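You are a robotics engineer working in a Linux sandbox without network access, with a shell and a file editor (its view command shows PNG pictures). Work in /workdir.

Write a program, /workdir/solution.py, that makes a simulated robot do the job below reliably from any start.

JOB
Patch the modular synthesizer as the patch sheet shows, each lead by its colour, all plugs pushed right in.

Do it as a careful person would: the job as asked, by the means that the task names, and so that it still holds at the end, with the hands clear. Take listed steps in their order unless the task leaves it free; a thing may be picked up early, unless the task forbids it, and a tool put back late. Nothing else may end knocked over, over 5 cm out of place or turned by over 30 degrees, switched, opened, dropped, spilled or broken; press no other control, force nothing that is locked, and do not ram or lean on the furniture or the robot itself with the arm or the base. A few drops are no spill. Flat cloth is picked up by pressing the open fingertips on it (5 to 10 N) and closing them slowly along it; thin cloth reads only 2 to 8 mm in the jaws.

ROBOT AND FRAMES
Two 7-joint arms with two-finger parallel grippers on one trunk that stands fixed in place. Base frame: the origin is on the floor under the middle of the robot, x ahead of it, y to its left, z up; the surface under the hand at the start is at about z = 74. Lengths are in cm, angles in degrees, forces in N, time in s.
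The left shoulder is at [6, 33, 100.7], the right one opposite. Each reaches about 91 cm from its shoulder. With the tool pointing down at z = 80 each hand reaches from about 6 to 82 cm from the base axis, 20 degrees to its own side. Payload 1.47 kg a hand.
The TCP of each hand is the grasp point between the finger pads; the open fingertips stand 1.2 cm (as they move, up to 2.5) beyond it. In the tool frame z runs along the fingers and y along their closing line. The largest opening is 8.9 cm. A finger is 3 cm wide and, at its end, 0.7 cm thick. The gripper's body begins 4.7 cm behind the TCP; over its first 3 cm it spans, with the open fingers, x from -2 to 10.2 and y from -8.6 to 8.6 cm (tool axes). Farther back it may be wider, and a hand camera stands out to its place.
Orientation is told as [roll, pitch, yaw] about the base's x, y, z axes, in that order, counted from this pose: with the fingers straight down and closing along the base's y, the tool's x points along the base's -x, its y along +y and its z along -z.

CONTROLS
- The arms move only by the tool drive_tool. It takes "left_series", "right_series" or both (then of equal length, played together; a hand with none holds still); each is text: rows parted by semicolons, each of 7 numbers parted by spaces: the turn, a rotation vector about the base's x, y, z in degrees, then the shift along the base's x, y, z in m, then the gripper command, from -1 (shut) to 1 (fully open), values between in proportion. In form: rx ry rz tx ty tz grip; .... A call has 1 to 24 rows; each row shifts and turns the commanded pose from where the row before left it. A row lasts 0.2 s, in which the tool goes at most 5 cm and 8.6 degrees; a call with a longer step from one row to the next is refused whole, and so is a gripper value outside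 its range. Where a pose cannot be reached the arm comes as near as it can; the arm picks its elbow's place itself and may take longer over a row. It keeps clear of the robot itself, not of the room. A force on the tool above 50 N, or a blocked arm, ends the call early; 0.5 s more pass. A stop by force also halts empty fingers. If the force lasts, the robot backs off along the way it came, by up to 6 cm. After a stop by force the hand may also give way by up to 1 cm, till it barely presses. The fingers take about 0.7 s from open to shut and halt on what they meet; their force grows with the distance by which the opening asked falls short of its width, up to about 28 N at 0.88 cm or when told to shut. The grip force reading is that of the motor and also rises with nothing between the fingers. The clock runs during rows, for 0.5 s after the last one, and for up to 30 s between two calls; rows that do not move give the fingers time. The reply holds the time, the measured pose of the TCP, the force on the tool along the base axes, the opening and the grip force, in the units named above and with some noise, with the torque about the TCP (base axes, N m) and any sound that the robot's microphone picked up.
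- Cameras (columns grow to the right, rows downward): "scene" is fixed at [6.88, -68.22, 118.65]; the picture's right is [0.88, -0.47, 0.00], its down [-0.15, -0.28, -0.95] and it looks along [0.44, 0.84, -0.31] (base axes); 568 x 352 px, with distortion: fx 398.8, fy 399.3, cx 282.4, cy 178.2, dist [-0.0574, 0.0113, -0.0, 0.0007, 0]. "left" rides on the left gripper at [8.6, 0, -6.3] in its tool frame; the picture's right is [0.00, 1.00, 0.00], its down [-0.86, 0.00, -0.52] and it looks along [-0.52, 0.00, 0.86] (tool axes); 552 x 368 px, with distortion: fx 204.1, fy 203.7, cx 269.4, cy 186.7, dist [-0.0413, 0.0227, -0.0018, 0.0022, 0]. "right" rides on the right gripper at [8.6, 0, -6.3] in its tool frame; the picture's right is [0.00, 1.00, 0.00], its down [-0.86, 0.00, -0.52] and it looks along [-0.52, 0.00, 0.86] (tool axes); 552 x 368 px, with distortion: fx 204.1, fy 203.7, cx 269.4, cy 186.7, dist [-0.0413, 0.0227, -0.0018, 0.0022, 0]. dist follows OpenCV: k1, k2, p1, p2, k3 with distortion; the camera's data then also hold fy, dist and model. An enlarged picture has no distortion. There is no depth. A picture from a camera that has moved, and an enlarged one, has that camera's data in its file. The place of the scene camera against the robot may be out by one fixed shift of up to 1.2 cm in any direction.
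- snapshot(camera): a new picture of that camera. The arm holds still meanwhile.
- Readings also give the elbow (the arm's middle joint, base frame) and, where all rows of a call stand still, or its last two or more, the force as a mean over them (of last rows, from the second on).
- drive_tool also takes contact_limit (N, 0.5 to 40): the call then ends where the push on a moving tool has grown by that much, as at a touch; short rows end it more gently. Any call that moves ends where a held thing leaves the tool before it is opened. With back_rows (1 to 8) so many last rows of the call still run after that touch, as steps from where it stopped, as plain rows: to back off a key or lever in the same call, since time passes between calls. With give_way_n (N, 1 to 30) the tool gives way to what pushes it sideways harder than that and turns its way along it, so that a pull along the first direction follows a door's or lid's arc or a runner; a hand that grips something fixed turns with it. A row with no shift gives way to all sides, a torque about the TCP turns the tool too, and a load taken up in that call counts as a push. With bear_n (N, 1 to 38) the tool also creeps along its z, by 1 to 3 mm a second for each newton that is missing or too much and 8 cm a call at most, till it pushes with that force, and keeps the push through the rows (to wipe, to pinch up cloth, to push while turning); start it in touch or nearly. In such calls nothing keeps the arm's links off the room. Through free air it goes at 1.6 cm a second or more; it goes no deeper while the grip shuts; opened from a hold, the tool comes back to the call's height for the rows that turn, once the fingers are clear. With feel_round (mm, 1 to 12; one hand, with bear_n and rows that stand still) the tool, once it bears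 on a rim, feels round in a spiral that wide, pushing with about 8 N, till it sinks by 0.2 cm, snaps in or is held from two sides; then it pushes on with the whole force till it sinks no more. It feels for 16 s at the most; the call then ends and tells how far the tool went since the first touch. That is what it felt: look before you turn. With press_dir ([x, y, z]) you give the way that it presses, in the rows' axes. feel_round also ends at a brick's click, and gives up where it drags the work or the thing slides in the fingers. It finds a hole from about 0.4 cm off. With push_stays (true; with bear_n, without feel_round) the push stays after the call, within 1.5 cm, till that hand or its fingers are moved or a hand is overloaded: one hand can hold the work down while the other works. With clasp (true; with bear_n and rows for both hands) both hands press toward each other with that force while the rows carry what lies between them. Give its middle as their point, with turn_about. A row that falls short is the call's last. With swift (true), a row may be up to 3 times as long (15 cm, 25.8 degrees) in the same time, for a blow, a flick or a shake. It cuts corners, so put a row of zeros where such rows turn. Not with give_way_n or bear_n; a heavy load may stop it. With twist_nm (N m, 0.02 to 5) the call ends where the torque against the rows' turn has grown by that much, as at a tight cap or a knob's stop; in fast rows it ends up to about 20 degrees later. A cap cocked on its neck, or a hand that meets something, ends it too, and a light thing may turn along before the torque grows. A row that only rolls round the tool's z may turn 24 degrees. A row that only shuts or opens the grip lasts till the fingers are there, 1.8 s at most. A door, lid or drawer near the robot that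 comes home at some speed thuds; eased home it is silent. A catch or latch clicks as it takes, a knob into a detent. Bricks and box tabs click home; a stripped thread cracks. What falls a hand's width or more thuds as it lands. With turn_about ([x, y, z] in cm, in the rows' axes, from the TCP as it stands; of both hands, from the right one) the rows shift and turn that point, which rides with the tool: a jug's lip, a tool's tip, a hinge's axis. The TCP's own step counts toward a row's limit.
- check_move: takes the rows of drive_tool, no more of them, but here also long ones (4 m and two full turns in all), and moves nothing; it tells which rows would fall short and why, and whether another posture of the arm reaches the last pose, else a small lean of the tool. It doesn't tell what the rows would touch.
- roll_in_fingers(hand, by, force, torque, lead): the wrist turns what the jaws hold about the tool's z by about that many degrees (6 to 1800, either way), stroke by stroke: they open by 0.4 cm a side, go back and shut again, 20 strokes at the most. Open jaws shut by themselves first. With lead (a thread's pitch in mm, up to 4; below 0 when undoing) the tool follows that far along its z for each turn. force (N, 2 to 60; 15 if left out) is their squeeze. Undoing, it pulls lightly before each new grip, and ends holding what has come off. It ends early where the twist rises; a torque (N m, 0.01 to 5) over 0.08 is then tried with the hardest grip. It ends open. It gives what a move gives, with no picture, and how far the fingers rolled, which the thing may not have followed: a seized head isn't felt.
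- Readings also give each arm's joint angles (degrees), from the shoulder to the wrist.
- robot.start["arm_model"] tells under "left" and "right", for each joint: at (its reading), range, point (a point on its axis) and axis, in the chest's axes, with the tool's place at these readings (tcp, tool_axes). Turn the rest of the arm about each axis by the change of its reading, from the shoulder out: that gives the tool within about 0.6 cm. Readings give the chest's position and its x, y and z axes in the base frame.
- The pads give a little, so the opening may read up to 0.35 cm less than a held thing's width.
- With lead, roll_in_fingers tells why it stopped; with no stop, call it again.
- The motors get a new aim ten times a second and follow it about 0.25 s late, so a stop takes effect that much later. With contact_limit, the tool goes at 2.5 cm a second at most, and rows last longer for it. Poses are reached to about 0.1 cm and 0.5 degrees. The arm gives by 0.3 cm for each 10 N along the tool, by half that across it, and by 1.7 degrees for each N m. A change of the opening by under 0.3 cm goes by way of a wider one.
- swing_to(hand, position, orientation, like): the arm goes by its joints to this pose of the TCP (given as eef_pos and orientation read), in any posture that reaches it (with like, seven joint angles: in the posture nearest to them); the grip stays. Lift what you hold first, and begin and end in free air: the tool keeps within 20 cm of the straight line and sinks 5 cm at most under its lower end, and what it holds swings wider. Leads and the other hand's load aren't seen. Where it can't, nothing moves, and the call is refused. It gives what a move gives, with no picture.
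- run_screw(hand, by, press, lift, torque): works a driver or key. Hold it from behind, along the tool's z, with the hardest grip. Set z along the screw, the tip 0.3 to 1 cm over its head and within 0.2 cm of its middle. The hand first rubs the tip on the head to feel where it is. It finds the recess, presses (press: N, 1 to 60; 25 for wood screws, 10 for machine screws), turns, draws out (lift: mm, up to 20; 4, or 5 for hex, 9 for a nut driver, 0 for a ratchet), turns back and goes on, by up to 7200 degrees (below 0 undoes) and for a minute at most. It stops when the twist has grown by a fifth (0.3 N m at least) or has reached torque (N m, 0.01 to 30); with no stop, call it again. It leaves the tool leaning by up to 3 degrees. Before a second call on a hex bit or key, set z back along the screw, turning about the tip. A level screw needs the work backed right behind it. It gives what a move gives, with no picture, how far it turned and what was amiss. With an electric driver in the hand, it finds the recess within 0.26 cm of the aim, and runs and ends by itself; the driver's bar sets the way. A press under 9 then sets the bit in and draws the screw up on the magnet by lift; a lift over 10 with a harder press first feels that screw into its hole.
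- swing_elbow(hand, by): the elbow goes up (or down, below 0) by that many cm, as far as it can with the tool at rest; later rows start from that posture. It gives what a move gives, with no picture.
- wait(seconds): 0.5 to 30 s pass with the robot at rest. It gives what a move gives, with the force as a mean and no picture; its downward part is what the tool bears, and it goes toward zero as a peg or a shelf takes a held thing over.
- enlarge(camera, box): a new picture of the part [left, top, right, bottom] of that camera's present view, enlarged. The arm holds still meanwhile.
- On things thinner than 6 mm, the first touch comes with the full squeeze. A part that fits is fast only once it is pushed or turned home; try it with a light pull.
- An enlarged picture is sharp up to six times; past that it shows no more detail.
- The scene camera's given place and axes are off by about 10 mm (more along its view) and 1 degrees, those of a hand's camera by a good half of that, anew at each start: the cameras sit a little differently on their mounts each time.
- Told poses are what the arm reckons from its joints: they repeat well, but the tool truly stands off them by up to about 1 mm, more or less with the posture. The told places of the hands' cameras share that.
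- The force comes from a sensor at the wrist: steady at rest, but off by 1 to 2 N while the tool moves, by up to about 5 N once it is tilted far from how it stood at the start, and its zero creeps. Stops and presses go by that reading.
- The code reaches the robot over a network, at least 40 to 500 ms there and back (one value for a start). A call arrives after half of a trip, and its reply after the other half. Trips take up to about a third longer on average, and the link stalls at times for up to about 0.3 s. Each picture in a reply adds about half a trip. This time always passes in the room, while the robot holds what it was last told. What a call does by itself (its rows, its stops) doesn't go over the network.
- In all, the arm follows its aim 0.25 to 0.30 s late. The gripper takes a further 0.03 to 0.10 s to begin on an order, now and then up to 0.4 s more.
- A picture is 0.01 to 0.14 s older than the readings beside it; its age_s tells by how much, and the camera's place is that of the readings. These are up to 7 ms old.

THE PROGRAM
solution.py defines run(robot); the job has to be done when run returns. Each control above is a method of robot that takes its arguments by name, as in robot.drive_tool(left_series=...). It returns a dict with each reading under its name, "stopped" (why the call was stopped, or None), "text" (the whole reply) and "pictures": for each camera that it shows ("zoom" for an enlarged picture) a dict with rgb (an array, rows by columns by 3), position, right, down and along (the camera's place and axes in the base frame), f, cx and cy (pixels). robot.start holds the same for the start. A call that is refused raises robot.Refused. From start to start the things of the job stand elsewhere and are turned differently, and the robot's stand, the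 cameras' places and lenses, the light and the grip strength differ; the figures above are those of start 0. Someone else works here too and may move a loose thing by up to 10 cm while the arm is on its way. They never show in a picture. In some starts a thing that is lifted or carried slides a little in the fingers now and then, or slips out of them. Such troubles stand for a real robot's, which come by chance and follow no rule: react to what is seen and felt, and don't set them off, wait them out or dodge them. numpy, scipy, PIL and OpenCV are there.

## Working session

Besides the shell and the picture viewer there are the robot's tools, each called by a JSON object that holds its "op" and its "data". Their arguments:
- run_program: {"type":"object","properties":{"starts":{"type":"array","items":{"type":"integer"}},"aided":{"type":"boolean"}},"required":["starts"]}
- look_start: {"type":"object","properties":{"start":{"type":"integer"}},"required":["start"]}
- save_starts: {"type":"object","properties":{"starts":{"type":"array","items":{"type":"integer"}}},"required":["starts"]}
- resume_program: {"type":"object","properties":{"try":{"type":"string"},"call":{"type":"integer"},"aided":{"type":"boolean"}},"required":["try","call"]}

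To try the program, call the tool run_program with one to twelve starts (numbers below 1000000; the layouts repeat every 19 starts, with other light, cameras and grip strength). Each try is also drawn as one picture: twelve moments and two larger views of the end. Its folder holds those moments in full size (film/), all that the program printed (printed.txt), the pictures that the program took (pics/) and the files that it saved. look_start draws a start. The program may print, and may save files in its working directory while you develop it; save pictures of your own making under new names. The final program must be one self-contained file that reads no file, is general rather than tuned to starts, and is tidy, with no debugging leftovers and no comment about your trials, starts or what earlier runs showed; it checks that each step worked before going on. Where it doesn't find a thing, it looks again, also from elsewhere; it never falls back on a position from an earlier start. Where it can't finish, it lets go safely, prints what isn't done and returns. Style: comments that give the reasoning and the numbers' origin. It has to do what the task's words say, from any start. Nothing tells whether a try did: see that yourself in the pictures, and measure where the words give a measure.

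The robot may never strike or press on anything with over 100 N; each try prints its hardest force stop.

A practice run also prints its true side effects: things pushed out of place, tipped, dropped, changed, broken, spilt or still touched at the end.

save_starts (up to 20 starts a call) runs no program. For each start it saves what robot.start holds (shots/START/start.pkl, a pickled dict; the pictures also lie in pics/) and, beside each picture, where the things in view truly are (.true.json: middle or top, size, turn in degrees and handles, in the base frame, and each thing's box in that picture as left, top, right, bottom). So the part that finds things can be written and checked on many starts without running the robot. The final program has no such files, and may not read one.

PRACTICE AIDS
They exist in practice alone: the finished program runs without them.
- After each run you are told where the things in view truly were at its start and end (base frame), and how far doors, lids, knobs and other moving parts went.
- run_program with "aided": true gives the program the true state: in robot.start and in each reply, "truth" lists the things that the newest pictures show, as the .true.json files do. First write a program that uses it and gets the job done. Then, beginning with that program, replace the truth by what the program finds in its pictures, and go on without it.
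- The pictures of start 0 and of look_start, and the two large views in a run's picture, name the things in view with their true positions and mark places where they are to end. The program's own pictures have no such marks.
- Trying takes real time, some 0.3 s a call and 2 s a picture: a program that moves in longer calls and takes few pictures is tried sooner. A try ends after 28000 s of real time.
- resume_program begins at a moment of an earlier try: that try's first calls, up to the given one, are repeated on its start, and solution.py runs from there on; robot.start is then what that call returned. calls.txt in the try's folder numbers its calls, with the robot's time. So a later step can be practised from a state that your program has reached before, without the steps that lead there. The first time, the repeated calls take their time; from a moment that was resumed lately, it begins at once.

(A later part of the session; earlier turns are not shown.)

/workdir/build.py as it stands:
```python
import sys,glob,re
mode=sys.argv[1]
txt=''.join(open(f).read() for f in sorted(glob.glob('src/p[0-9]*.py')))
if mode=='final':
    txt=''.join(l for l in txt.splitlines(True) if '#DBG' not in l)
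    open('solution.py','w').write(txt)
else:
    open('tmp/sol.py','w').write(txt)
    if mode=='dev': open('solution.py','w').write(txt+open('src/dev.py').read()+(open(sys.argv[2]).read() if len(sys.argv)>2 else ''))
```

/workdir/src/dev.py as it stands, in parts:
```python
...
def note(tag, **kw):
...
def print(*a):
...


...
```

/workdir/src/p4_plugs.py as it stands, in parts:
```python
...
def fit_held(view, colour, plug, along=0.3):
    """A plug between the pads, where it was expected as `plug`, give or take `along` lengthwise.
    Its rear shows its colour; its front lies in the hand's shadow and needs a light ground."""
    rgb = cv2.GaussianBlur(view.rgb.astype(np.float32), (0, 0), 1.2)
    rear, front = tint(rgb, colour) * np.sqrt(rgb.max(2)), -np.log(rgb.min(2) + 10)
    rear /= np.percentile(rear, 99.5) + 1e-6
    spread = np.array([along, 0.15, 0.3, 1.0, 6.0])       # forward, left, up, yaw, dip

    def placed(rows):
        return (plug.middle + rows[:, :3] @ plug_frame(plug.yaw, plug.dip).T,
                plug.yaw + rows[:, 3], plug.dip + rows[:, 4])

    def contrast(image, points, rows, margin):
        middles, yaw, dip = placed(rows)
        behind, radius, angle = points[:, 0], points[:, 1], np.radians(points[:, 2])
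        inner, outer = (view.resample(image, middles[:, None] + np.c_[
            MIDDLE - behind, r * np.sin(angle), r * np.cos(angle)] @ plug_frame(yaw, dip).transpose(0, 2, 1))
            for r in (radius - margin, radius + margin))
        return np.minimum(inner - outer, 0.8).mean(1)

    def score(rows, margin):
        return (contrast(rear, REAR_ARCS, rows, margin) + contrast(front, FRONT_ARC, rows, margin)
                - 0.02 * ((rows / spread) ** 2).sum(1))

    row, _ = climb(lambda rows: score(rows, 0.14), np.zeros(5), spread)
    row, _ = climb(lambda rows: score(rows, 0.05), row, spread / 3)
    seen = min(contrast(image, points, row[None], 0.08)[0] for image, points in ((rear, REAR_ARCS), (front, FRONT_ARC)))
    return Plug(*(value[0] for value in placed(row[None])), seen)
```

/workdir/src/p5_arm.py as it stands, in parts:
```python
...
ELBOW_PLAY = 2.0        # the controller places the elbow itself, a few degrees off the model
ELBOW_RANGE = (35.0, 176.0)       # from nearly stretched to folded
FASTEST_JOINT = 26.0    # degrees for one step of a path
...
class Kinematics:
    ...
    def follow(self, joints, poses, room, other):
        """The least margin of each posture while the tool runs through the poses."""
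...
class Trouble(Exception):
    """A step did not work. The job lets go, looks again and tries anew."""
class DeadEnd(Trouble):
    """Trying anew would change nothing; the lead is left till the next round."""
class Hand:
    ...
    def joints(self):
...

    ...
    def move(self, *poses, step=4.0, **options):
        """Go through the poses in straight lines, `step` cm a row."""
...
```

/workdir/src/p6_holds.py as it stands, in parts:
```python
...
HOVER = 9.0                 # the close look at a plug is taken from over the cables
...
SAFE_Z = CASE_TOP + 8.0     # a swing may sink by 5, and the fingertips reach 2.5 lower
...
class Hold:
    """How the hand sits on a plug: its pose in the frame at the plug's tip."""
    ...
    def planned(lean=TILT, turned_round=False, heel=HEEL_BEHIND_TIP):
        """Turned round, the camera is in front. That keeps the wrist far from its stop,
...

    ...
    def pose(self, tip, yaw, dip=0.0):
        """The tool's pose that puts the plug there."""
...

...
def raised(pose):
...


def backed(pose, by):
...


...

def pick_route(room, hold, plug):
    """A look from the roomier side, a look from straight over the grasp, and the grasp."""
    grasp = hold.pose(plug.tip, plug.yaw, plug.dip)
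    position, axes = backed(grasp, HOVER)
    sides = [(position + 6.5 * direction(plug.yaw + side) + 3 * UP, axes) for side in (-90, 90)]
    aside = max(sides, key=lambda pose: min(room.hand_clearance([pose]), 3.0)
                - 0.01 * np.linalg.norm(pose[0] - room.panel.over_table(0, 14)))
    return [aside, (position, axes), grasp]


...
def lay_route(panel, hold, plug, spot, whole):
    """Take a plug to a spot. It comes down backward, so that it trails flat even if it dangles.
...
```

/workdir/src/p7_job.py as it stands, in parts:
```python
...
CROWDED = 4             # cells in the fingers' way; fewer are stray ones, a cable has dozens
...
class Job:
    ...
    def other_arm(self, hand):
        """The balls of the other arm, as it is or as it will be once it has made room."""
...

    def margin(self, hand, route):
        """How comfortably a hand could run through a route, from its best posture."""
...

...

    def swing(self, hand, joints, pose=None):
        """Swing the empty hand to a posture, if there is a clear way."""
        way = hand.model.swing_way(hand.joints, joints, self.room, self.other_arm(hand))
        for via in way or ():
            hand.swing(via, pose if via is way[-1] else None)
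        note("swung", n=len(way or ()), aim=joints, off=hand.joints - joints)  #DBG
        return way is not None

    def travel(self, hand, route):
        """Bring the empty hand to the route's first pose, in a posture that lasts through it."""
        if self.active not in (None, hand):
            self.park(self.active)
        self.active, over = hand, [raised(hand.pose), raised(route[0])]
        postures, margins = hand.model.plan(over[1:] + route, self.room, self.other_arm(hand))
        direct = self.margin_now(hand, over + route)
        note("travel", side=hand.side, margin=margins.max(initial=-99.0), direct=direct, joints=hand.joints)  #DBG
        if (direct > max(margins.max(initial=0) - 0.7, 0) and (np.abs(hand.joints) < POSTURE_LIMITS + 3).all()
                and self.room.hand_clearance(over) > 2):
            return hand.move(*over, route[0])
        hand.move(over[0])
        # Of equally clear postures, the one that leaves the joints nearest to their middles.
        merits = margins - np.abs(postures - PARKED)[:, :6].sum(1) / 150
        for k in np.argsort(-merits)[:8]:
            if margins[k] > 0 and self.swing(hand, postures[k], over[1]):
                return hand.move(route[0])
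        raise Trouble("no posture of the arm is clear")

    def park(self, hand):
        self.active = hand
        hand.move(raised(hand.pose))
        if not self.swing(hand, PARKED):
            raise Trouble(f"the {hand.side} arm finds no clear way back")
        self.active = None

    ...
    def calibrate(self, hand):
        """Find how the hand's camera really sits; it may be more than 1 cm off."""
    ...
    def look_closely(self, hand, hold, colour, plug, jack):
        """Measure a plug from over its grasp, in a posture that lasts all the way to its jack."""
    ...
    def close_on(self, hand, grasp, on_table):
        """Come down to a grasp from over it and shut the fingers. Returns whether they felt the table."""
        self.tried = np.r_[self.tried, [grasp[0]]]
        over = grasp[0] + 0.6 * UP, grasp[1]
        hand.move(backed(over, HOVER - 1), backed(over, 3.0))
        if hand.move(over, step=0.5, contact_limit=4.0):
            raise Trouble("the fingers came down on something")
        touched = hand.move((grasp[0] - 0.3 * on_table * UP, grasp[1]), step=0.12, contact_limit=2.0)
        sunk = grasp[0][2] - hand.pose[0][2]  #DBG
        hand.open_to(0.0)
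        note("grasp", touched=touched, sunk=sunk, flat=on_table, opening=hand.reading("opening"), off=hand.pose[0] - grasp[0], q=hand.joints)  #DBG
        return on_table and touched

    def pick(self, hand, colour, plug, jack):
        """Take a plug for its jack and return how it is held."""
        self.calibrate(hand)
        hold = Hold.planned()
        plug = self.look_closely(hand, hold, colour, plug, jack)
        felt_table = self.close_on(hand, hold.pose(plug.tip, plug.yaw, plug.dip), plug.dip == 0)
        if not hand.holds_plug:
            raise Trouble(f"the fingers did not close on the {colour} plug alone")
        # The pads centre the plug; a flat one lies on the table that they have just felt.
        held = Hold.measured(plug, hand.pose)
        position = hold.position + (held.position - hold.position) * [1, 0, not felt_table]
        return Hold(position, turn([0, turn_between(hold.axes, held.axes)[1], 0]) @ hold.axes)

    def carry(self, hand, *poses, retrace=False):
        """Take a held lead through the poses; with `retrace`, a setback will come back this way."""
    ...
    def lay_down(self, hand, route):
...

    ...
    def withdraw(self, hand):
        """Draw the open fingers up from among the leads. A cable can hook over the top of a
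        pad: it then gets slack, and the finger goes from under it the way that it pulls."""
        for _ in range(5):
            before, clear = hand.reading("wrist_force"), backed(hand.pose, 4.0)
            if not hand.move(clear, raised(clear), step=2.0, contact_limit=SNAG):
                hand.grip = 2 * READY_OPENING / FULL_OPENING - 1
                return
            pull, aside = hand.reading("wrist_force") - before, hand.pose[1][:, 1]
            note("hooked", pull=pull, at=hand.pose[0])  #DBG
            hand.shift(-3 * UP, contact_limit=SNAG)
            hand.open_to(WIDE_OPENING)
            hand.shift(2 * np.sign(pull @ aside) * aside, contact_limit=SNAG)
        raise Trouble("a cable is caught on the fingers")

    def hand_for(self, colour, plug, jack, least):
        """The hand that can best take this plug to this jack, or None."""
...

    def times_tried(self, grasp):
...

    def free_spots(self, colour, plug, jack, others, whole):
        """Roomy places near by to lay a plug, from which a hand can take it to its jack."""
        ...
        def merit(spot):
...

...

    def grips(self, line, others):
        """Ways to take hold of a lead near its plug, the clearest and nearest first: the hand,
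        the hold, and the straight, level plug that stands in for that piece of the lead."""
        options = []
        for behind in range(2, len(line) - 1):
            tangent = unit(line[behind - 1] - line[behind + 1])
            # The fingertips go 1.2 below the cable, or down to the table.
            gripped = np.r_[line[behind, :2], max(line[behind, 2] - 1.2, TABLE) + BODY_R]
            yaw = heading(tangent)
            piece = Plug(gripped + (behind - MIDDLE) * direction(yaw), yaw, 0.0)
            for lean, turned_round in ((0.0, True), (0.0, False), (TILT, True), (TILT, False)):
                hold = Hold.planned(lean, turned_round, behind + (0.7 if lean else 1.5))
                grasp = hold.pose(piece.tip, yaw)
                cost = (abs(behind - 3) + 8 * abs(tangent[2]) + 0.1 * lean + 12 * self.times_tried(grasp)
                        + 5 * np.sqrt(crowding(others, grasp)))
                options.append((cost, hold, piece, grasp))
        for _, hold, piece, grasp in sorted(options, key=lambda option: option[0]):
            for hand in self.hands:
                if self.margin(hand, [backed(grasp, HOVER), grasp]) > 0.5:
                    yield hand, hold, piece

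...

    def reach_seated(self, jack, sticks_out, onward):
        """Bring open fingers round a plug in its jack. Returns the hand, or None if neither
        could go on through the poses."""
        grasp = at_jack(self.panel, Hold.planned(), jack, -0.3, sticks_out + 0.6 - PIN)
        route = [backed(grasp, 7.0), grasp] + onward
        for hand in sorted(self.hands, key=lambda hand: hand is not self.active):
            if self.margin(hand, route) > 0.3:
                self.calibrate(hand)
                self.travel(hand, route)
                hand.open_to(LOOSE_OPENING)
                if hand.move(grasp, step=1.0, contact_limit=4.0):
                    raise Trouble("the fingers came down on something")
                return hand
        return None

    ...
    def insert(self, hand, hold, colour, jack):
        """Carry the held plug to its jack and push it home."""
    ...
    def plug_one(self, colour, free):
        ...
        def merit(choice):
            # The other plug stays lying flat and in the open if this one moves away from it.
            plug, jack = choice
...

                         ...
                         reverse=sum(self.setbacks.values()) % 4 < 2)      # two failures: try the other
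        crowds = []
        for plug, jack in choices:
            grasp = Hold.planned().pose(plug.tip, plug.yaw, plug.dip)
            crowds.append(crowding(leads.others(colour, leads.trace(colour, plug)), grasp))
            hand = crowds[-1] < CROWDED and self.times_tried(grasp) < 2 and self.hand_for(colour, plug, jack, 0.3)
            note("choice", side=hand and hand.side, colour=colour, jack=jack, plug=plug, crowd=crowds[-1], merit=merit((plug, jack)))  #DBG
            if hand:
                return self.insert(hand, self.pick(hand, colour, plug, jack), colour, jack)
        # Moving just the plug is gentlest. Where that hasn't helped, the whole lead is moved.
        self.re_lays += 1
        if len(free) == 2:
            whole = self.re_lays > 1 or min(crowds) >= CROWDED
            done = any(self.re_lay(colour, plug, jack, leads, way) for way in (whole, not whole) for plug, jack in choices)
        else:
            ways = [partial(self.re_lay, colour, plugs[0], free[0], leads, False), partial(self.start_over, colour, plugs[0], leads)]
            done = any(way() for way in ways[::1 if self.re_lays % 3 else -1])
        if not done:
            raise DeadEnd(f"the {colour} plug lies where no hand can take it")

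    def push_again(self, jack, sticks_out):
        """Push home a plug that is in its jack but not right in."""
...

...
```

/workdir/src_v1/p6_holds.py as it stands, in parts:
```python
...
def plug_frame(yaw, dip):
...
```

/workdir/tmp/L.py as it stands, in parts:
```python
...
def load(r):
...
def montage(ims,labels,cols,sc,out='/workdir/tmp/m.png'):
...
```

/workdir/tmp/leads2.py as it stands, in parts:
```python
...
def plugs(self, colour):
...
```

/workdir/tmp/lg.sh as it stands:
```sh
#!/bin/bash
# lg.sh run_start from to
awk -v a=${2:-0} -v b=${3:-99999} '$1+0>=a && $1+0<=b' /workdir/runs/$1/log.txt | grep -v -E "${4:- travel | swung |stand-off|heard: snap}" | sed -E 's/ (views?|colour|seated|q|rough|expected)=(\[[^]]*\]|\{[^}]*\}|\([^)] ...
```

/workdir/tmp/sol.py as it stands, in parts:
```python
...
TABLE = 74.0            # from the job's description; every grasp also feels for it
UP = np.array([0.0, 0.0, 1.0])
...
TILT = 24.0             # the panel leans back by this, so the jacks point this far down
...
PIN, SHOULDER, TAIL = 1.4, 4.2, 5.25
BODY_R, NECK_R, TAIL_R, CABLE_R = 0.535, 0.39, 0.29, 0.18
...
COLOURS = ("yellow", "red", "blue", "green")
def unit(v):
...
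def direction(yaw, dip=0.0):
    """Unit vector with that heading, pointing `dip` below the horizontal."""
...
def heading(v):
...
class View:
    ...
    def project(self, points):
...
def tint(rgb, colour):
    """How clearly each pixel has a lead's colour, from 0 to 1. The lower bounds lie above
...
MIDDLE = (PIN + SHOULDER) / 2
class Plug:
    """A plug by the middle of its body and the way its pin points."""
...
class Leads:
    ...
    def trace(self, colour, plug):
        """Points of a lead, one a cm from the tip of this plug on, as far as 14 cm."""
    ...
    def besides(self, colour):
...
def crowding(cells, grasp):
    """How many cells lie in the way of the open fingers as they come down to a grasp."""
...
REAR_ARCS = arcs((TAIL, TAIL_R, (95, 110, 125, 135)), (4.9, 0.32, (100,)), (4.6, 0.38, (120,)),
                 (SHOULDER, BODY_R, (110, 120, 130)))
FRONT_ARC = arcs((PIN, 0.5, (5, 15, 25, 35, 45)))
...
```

```bash
cd /workdir; grep -n -A16 "^def tint" src/p*.py; python3 - <<'E'
p='src/p7_job.py'; t=open(p).read()

# way up
t=t.replace('''    def swing(self, hand, joints, pose=None):
''','''    def way_up(self, hand, pose):
        """The pose at a safe height over this one. A nearly stretched arm draws in as it rises."""
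        inward = unit((hand.model.shoulder - pose[0]) * [1, 1, 0]) * (pose[0][2] < SAFE_Z - 1)
        ends = [raised((pose[0] + cm * inward, pose[1])) for cm in (0, 5, 10, 15)]
        return max(ends, key=lambda end: min(1.0, hand.model.follow(hand.joints[None], [hand.pose, pose, end],
                                                                    self.room, self.other_arm(hand))[0]))

    def swing(self, hand, joints, pose=None):
''')
t=t.replace("self.active, over = hand, [raised(hand.pose), raised(route[0])]","self.active, over = hand, [self.way_up(hand, hand.pose), raised(route[0])]")
t=t.replace("hand.move(raised(hand.pose))","hand.move(self.way_up(hand, hand.pose))")
t=t.replace("hand.move(clear, raised(clear), step=2.0","hand.move(clear, self.way_up(hand, clear), step=2.0")

# tried
t=t.replace('''        self.tried = np.r_[self.tried, [grasp[0]]]
        over = grasp''','''        over = grasp''')
t=t.replace('''        hold = Hold.planned()
        plug = self.look_closely(''','''        hold = Hold.planned()
        self.tried = np.r_[self.tried, [hold.pose(plug.tip, plug.yaw, plug.dip)[0]]]
        plug = self.look_closely(''')
t=t.replace('''        return on_table and touched
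''','''        return on_table and touched and hand.pose[0][2] < grasp[0][2] + 0.15      # higher, it is a cable
''')

old=t[t.index('    def grips(self'):t.index('    def reach_seated')]
new='''    def grips(self, colour, plug, leads):
        """Ways to take hold of a lead near this plug: a cost, least for a clear place near the plug;
        the hold; and the straight, level plug that stands in for that piece of the lead."""
        line = leads.trace(colour, plug)
        others = leads.others(colour, line)
        for behind in range(2, len(line) - 1):
            tangent = unit(line[behind - 1] - line[behind + 1])
            # The fingertips go 1.2 below the cable, or down to the table.
            gripped = np.r_[line[behind, :2], max(line[behind, 2] - 1.2, TABLE) + BODY_R]
            yaw = heading(tangent)
            piece = Plug(gripped + (behind - MIDDLE) * direction(yaw), yaw, 0.0)
            for lean, turned_round in ((0.0, True), (0.0, False), (TILT, True), (TILT, False)):
                hold = Hold.planned(lean, turned_round, behind + (0.7 if lean else 1.5))
                grasp = hold.pose(piece.tip, yaw)
                yield (abs(behind - 3) + 8 * abs(tangent[2]) + 0.1 * lean + 12 * self.times_tried(grasp)
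                       + 5 * np.sqrt(crowding(others, grasp))), hold, piece

    def re_lay(self, colour, plugs, jack, leads, whole):
        """Lay one of the plugs that are covered, hang or are out of reach where a hand can take it to its jack."""
        options = [(*grip, plug) for plug in plugs for grip in self.grips(colour, plug, leads)]
        within_reach = ((hand, hold, piece, plug) for _, hold, piece, plug in sorted(options, key=lambda option: option[0])
                        for hand in self.hands if self.margin(hand, way_down(hold, piece)) > 0.5)
        spots = {}
        for hand, hold, piece, plug in islice(within_reach, 16):
            others = leads.others(colour, leads.trace(colour, plug))
            if plug not in spots:
                spots[plug] = self.free_spots(colour, plug, jack, leads.besides(colour) if whole else others, whole)
            # It is first drawn back low, from under whatever lies over it.
            ahead, left, up = ((others - plug.tip) @ plug_frame(plug.yaw, 0.0)).T
            slide = -ahead[(np.abs(left) < 0.8) & (up > 0) & (ahead > -TAIL - 1)].min(initial=0.0)
            drawn = Plug(piece.middle - slide * piece.axis + 0.6 * UP, piece.yaw, 0.0)
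            down = way_down(hold, piece)
            for spot in spots[plug]:
                route = [hold.pose(drawn.tip, drawn.yaw)] + lay_route(self.panel, hold, drawn, spot, whole)
                if self.margin(hand, down + route) > 0.5:
                    note("re-lay", side=hand.side, whole=whole, piece=piece, behind=-hold.position[0], tool=hold.axes[:, 0], crowd=crowding(others, down[1]), slide=slide, spot=spot)  #DBG
                    self.tried = np.r_[self.tried, [down[1][0]]]
                    self.calibrate(hand)
                    self.travel(hand, down + route)
                    self.close_on(hand, down[1], piece.middle[2] < TABLE + BODY_R + 0.3)
                    if not hand.holds_something:
                        raise Trouble(f"the fingers missed the {colour} lead")
                    self.last_seen[colour] = spot.middle
                    self.carry(hand, *route[:-2], retrace=True)
                    self.lay_down(hand, route[-2:])
                    return True
        return False

'''
t=t.replace(old,new)

old=t[t.index('        crowds = []\n'):t.index('    def push_again')]
new='''        crowds = []
        for plug, jack in choices:
            grasp = Hold.planned().pose(plug.tip, plug.yaw, plug.dip)
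            # The lead's own cable mostly just gives way; another one would be lifted along.
            crowds.append(0.8 * crowding(leads.besides(colour), grasp)
                          + 0.2 * crowding(leads.others(colour, leads.trace(colour, plug)), grasp))
            hand = crowds[-1] < CROWDED and self.times_tried(grasp) < 2 and self.hand_for(colour, plug, jack, 0.3)
            note("choice", side=hand and hand.side, colour=colour, jack=jack, plug=plug, crowd=crowds[-1], merit=merit((plug, jack)))  #DBG
            if hand:
                return self.insert(hand, self.pick(hand, colour, plug, jack), colour, jack)
        # Moving just the plug is gentlest. Where that hasn't helped, the whole lead is moved.
        self.re_lays += 1
        re_lay = partial(self.re_lay, colour, plugs, choices[0][1], leads)
        ways = [partial(re_lay, False), partial(re_lay, True) if len(free) == 2 else partial(self.start_over, colour, plugs[0], leads)]
        whole_first = (self.re_lays > 1 or min(crowds) >= CROWDED) if len(free) == 2 else self.re_lays % 3 == 0
        if not any(way() for way in ways[::-1 if whole_first else 1]):
            raise DeadEnd(f"the {colour} plug lies where no hand can take it")

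'''
t=t.replace(old,new)
open(p,'w').write(t)

p='src/p6_holds.py'; t=open(p).read()
t=t.replace('''def pick_route(room''','''def way_down(hold, plug):
    grasp = hold.pose(plug.tip, plug.yaw, plug.dip)
    return [backed(grasp, HOVER), grasp]


def pick_route(room''')
t=t.replace('''    grasp = hold.pose(plug.tip, plug.yaw, plug.dip)
    position, axes = backed(grasp, HOVER)
''','''    (position, axes), grasp = way_down(hold, plug)
''')
open(p,'w').write(t)
p='src/p5_arm.py'; t=open(p).read()
t=t.replace("ELBOW_RANGE = (35.0, 176.0)       # from nearly stretched to folded","ELBOW_RANGE = (35.0, 166.0)       # from nearly stretched to so folded that the arm shuns itself")
open(p,'w').write(t)
E
python3 build.py lib; python3 tmp/t3.py
```

```text
src/p3_sheet.py:5:def tint(rgb, colour):
src/p3_sheet.py-6-    """How clearly each pixel has a lead's colour, from 0 to 1. The lower bounds lie above
src/p3_sheet.py-7-    what wood, the wall and the cream and teal modules give, the upper below the leads."""
src/p3_sheet.py-8-    r, g, b = np.moveaxis(np.asarray(rgb, np.float32), -1, 0)
src/p3_sheet.py-9-    excess, low, high = {"yellow": (np.minimum(g, 2.5 * g - r) - b - 2 * np.maximum(g - r, 0), 0.25, 0.55),
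src/p3_sheet.py-10-                         "red": (r - np.maximum(g, b), 0.3, 0.65),
src/p3_sheet.py-11-                         "blue": (b - np.maximum(r, g), 0.12, 0.42),
src/p3_sheet.py-12-                         "green": (g - np.maximum(r, b), 0.08, 0.38)}[colour]
src/p3_sheet.py-13-    share = excess / (np.maximum(np.maximum(r, g), b) + 10)      # + 10 keeps dark grain out
src/p3_sheet.py-14-    return np.clip((share - low) / (high - low), 0, 1)
src/p3_sheet.py-15-
src/p3_sheet.py-16-
src/p3_sheet.py-17-# The sheet is A3 and leans back by 30 degrees on a riser behind the synthesizer. It draws
src/p3_sheet.py-18-# the panel 1.08 times as wide; its origin is the middle of the drawn row of jacks.
src/p3_sheet.py-19-SHEET_TILT, SHEET_SCALE, SHEET_Z = 30.0, 1.08, TABLE + 32.4
src/p3_sheet.py-20-LEGEND_S, LEGEND_ROWS = (-19.3, -12.6), (-7.7, -10.5, -13.4, -16.2)
src/p3_sheet.py-21-
 0 |y -- 2- |r 3- 3- |b 3- 32 |g -3 -2 |B 2- 3- 3- | 33 33 33 1.3
 1 |y 2- 3- |r 3- -- |b 33 33 |g -3 -2 |B 3- 3- 30 | -3 -3 -3 1.3
 2 |y -- -- |r 23 32 |b 33 32 |g 13 -2 |B 32 3- 3- | 33 -3 -3 1.5
 3 |y 2- 3- |r 33 33 |b -0 -- |g -2 -1 |B 3- 32 33 | -3 -3 -3 1.6
 4 |y 1- 23 |r 33 33 |b 33 33 |g -3 -3 |B 33 3- 3- | -3 -3 -3 1.6
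 5 |y -- -- |r 33 23 |b 33 33 |g -3 -2 |B 3- 3- 3- | -3 -3 -3 1.4
 6 |y 1- 2- |r 1- -- |b 23 -3 |g xx -3 |B 3- 3- 3- | -3 -3 -3 1.2
 7 |y 1- 2- |r -- -- |b 2- 3- |g -1 -- |B 3- 3- 3- | 33 -3 -3 1.2
 8 |y 3- 3- |r 1- -- |b 33 33 |g 22 -2 |B 3- 3- 3- | 33 -3 -3 1.4
 9 |y 2- 2- |r 2- 2- |b 3- 3- |g 23 -2 |B 3- 3- 3- | 33 -3 -3 1.3
10 |y -- 2- |r 33 33 |b 33 33 |g -1 -- |B 3- 3- 3- | 33 -3 -3 1.4
11 |y 3- 3- |r -1 -3 |b 33 33 |g xx -3 |B 21 33 3- | 13 -3 -3 1.4
12 |y 0- 1- |r 3- 3- |b 33 32 |g -- -- |B 2- 3- 3- | 33 -3 -3 1.4
13 |y -- 0- |r 01 -1 |b 33 23 |g -3 -3 |B 3- 3- 3- | -3 -3 -3 1.3
14 |y 31 33 |r 23 33 |b -- -- |g -3 -2 |B 2- 32 3- | -3 -3 -3 1.4
15 |y 1- 1- |r 2- 2- |b 33 33 |g -1 -2 |B 3- 3- 3- | 23 -3 -3 1.3
16 |y -- -- |r 30 33 |b 23 33 |g -3 -2 |B 3- 33 33 | -3 -3 -3 1.4
17 |y 1- 1- |r 32 33 |b 33 13 |g -3 -2 |B 3- 3- 33 | -3 -3 -3 1.4
18 |y -- -- |r 33 33 |b 32 33 |g -- -1 |B 3- 3- 3- | 33 -3 -3 1.3
```

```bash
cd /workdir; sed -i 's/ELBOW_RANGE = (35.0, 166.0) /ELBOW_RANGE = (35.0, 169.0) /' src/p5_arm.py; python3 - <<'E'
p='src/p4_plugs.py'; t=open(p).read()
t=t.replace('''    rear /= np.percentile(rear, 99.5) + 1e-6
''','''    rear /= np.percentile(rear, 99.5) + 1e-6
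    for other in set(COLOURS) - {colour}:       # another lead is ground too, however dark
        front -= 2 * tint(rgb, other)
''')
open(p,'w').write(t)
E
python3 build.py lib; cat > tmp/ih2.py <<'E'
import sys; sys.path.insert(0,'/workdir/tmp')
from L import *
from multiprocessing import Pool
def one(r):
    out=[]; LL=load(r)
    for i,(t,c,kw) in enumerate(LL):
        if t=='in hand':
            e=kw['expected']; p=fit_held(kw['view'],kw['colour'],e); F=plug_frame(e.yaw,e.dip)
            nxt=[k for t2,c2,k in LL[i:] if t2=='press'][:1]
            out.append((r,c,kw['colour'][0],(kw['plug'].tip-e.tip)@F,(p.tip-e.tip)@F,kw['plug'].score,p.score,nxt and nxt[0]['snapped']))
    return out
R=sum(Pool(2).map(one,sys.argv[1:]),[])
print(len(R),np.std([x[4] for x in R],0),np.mean([x[4] for x in R],0))
for x in R:
    if np.abs(x[3]-x[4])[1:].max()>0.03 or not x[7] or x[6]<0.3 or np.abs(x[4][1:]).max()>0.2: print(*x[:5],'%.2f %.2f'%x[5:7],x[7])
E
python3 tmp/ih2.py 26.1 26.3 26.4 26.5 26.7 26.8 26.12 26.14
```

```text
65 [0.07 0.05 0.07] [0.07 0.03 0.  ]
26.1 306 b [ 0.08 -0.01  0.01] [ 0.08 -0.01  0.  ] 0.18 0.18 True
26.5 387 r [0.08 0.04 0.24] [0.08 0.04 0.24] 0.76 0.76 True
26.5 434 b [0.1  0.04 0.02] [0.11 0.04 0.02] 0.11 0.11 True
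26.12 144 r [ 0.02 -0.05  0.17] [-0.04 -0.05 -0.07] 0.54 0.69 False
26.12 156 r [-0.16 -0.08 -0.14] [-0.1  -0.01 -0.25] 0.51 0.51 False
26.12 231 r [ 0.12 -0.02  0.08] [0.13 0.01 0.02] 0.26 0.53 True
26.14 337 b [0.08 0.03 0.01] [0.1  0.03 0.01] 0.04 0.05 True
```

```bash
cd /workdir; python3 tmp/ih.py 26.1:306 26.5:434,387 26.14:337
```

```text
(no output)
```

View /workdir/tmp/m.png

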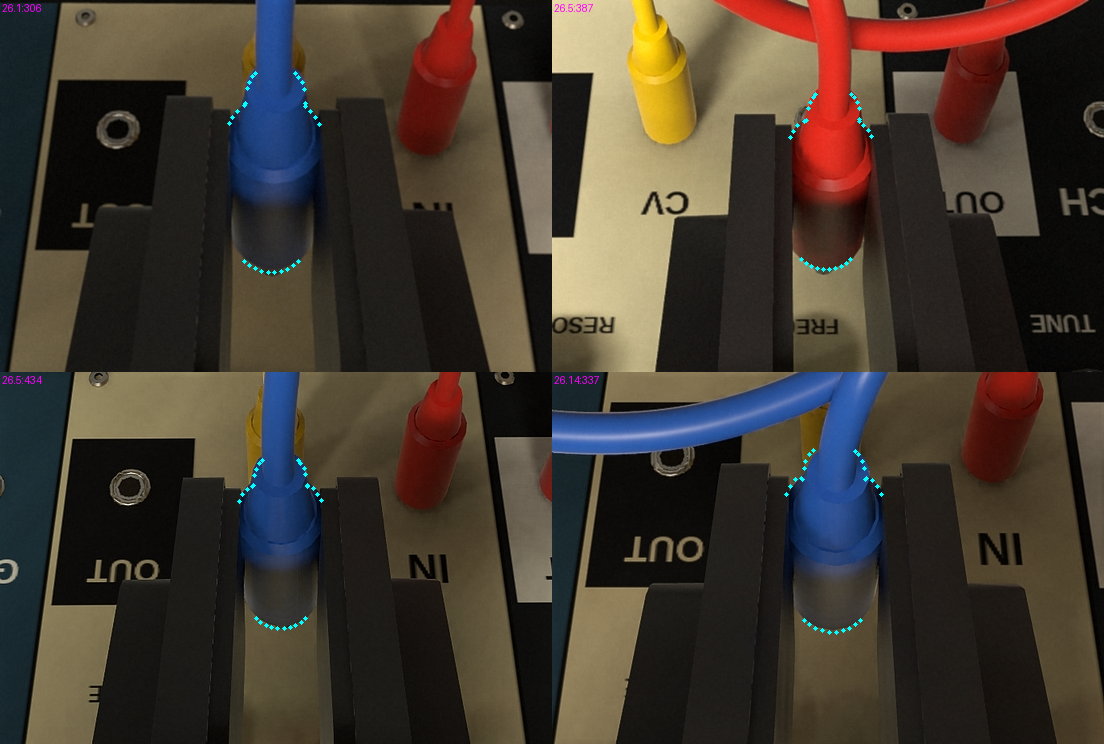

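```bash
cd /workdir; python3 - <<'E'
p='src/p4_plugs.py'; t=open(p).read()
t=t.replace('''    rear, front = tint(rgb, colour) * np.sqrt(rgb.max(2)), -np.log(rgb.min(2) + 10)
''','''    darkest = {"yellow": 2, "red": 1}.get(colour, 0)        # the channel that this colour lacks
    rear, front = tint(rgb, colour) * np.sqrt(rgb.max(2)), -np.log(rgb[..., darkest] + 10)
''')
open(p,'w').write(t)
E
python3 build.py lib; python3 tmp/ih2.py 26.1 26.3 26.4 26.5 26.7 26.8 26.12 26.14; python3 build.py dev
```

```text
65 [0.08 0.04 0.07] [ 0.06  0.03 -0.  ]
26.1 249 r [-0.06 -0.08  0.18] [-0.25 -0.05 -0.04] 0.30 0.33 True
26.1 306 b [ 0.08 -0.01  0.01] [ 0.05  0.01 -0.04] 0.18 0.61 True
26.5 387 r [0.08 0.04 0.24] [0.07 0.03 0.24] 0.76 0.76 True
26.5 434 b [0.1  0.04 0.02] [ 0.09  0.04 -0.02] 0.11 0.49 True
26.7 270 b [ 0.09  0.11 -0.01] [ 0.08  0.08 -0.02] 0.36 0.73 True
26.8 263 b [ 0.05  0.03 -0.03] [0.06 0.05 0.01] 0.44 0.58 True
26.12 144 r [ 0.02 -0.05  0.17] [-0.03 -0.01 -0.08] 0.54 0.70 False
26.12 156 r [-0.16 -0.08 -0.14] [-0.11 -0.03 -0.28] 0.51 0.64 False
26.12 231 r [ 0.12 -0.02  0.08] [0.05 0.08 0.02] 0.26 0.73 True
```

```bash
cd /workdir; W=260 tmp/lg.sh 026_start1 234 268; python3 - <<'E'
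import sys; sys.path.insert(0,'/workdir/tmp')
from L import *
ims=[]
for t,c,kw in load('26.1'):
    if t=='in hand' and c==249:
        v=kw['view']
        for p in (kw['plug'],fit_held(v,'red',kw['expected'])):
            im=v.rgb.copy()
            for arcs_ in (REAR_ARCS,FRONT_ARC):
                b,rr,an=arcs_[:,0],arcs_[:,1],np.radians(arcs_[:,2])
                P=p.middle+np.c_[MIDDLE-b,rr*np.sin(an),rr*np.cos(an)]@plug_frame(p.yaw,p.dip).T
                for x,y in v.project(P): cv2.circle(im,(int(x),int(y)),2,(0,255,255),-1)
            ims.append(im[:,130:430])
montage(ims,['old','new'],2,1)
E
```

```text
234 t454 survey point=[37.25 12.4 74.28] plugs=[(36.69 6.29 75.92 y104.6 d42.1 s0.94)] TRUE [49.5 4.91 80.6 ] y-176 d24 [36.64 6.31 75.7 ] y73 d40
234 t454 choice side=left jack=3 plug=(36.69 6.29 75.92 y104.6 d42.1 s0.94) crowd=0 merit=-0.14
240 t462 fit plug=(36.68 6.23 75.96 y105.6 d41.6 s0.73) TRUE [49.5 4.91 80.6 ] y-176 d24 [36.64 6.31 75.7 ] y73 d40
244 t468 grasp touched=False sunk=-0.02 flat=False opening=1.09 off=[0.06 0.05 0.03]
249 t484 in hand plug=(46.53 1.70 86.47 y3.6 d21.8 s0.30) d=[-0.06 -0.08 0.18] opening=1.09 TRUE [49.5 4.91 80.6 ] y-177 d24 [46.61 1.76 86.3 ] y-17 d22
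264 t500 press trace=..0.76:-0,1,7 0.89:-1,2,9 1.17:-1,1,7 1.27:-1,1,11 1.30:-2,2,17 snapped=True rest=[ 1.23 -1.03 2.06]
```

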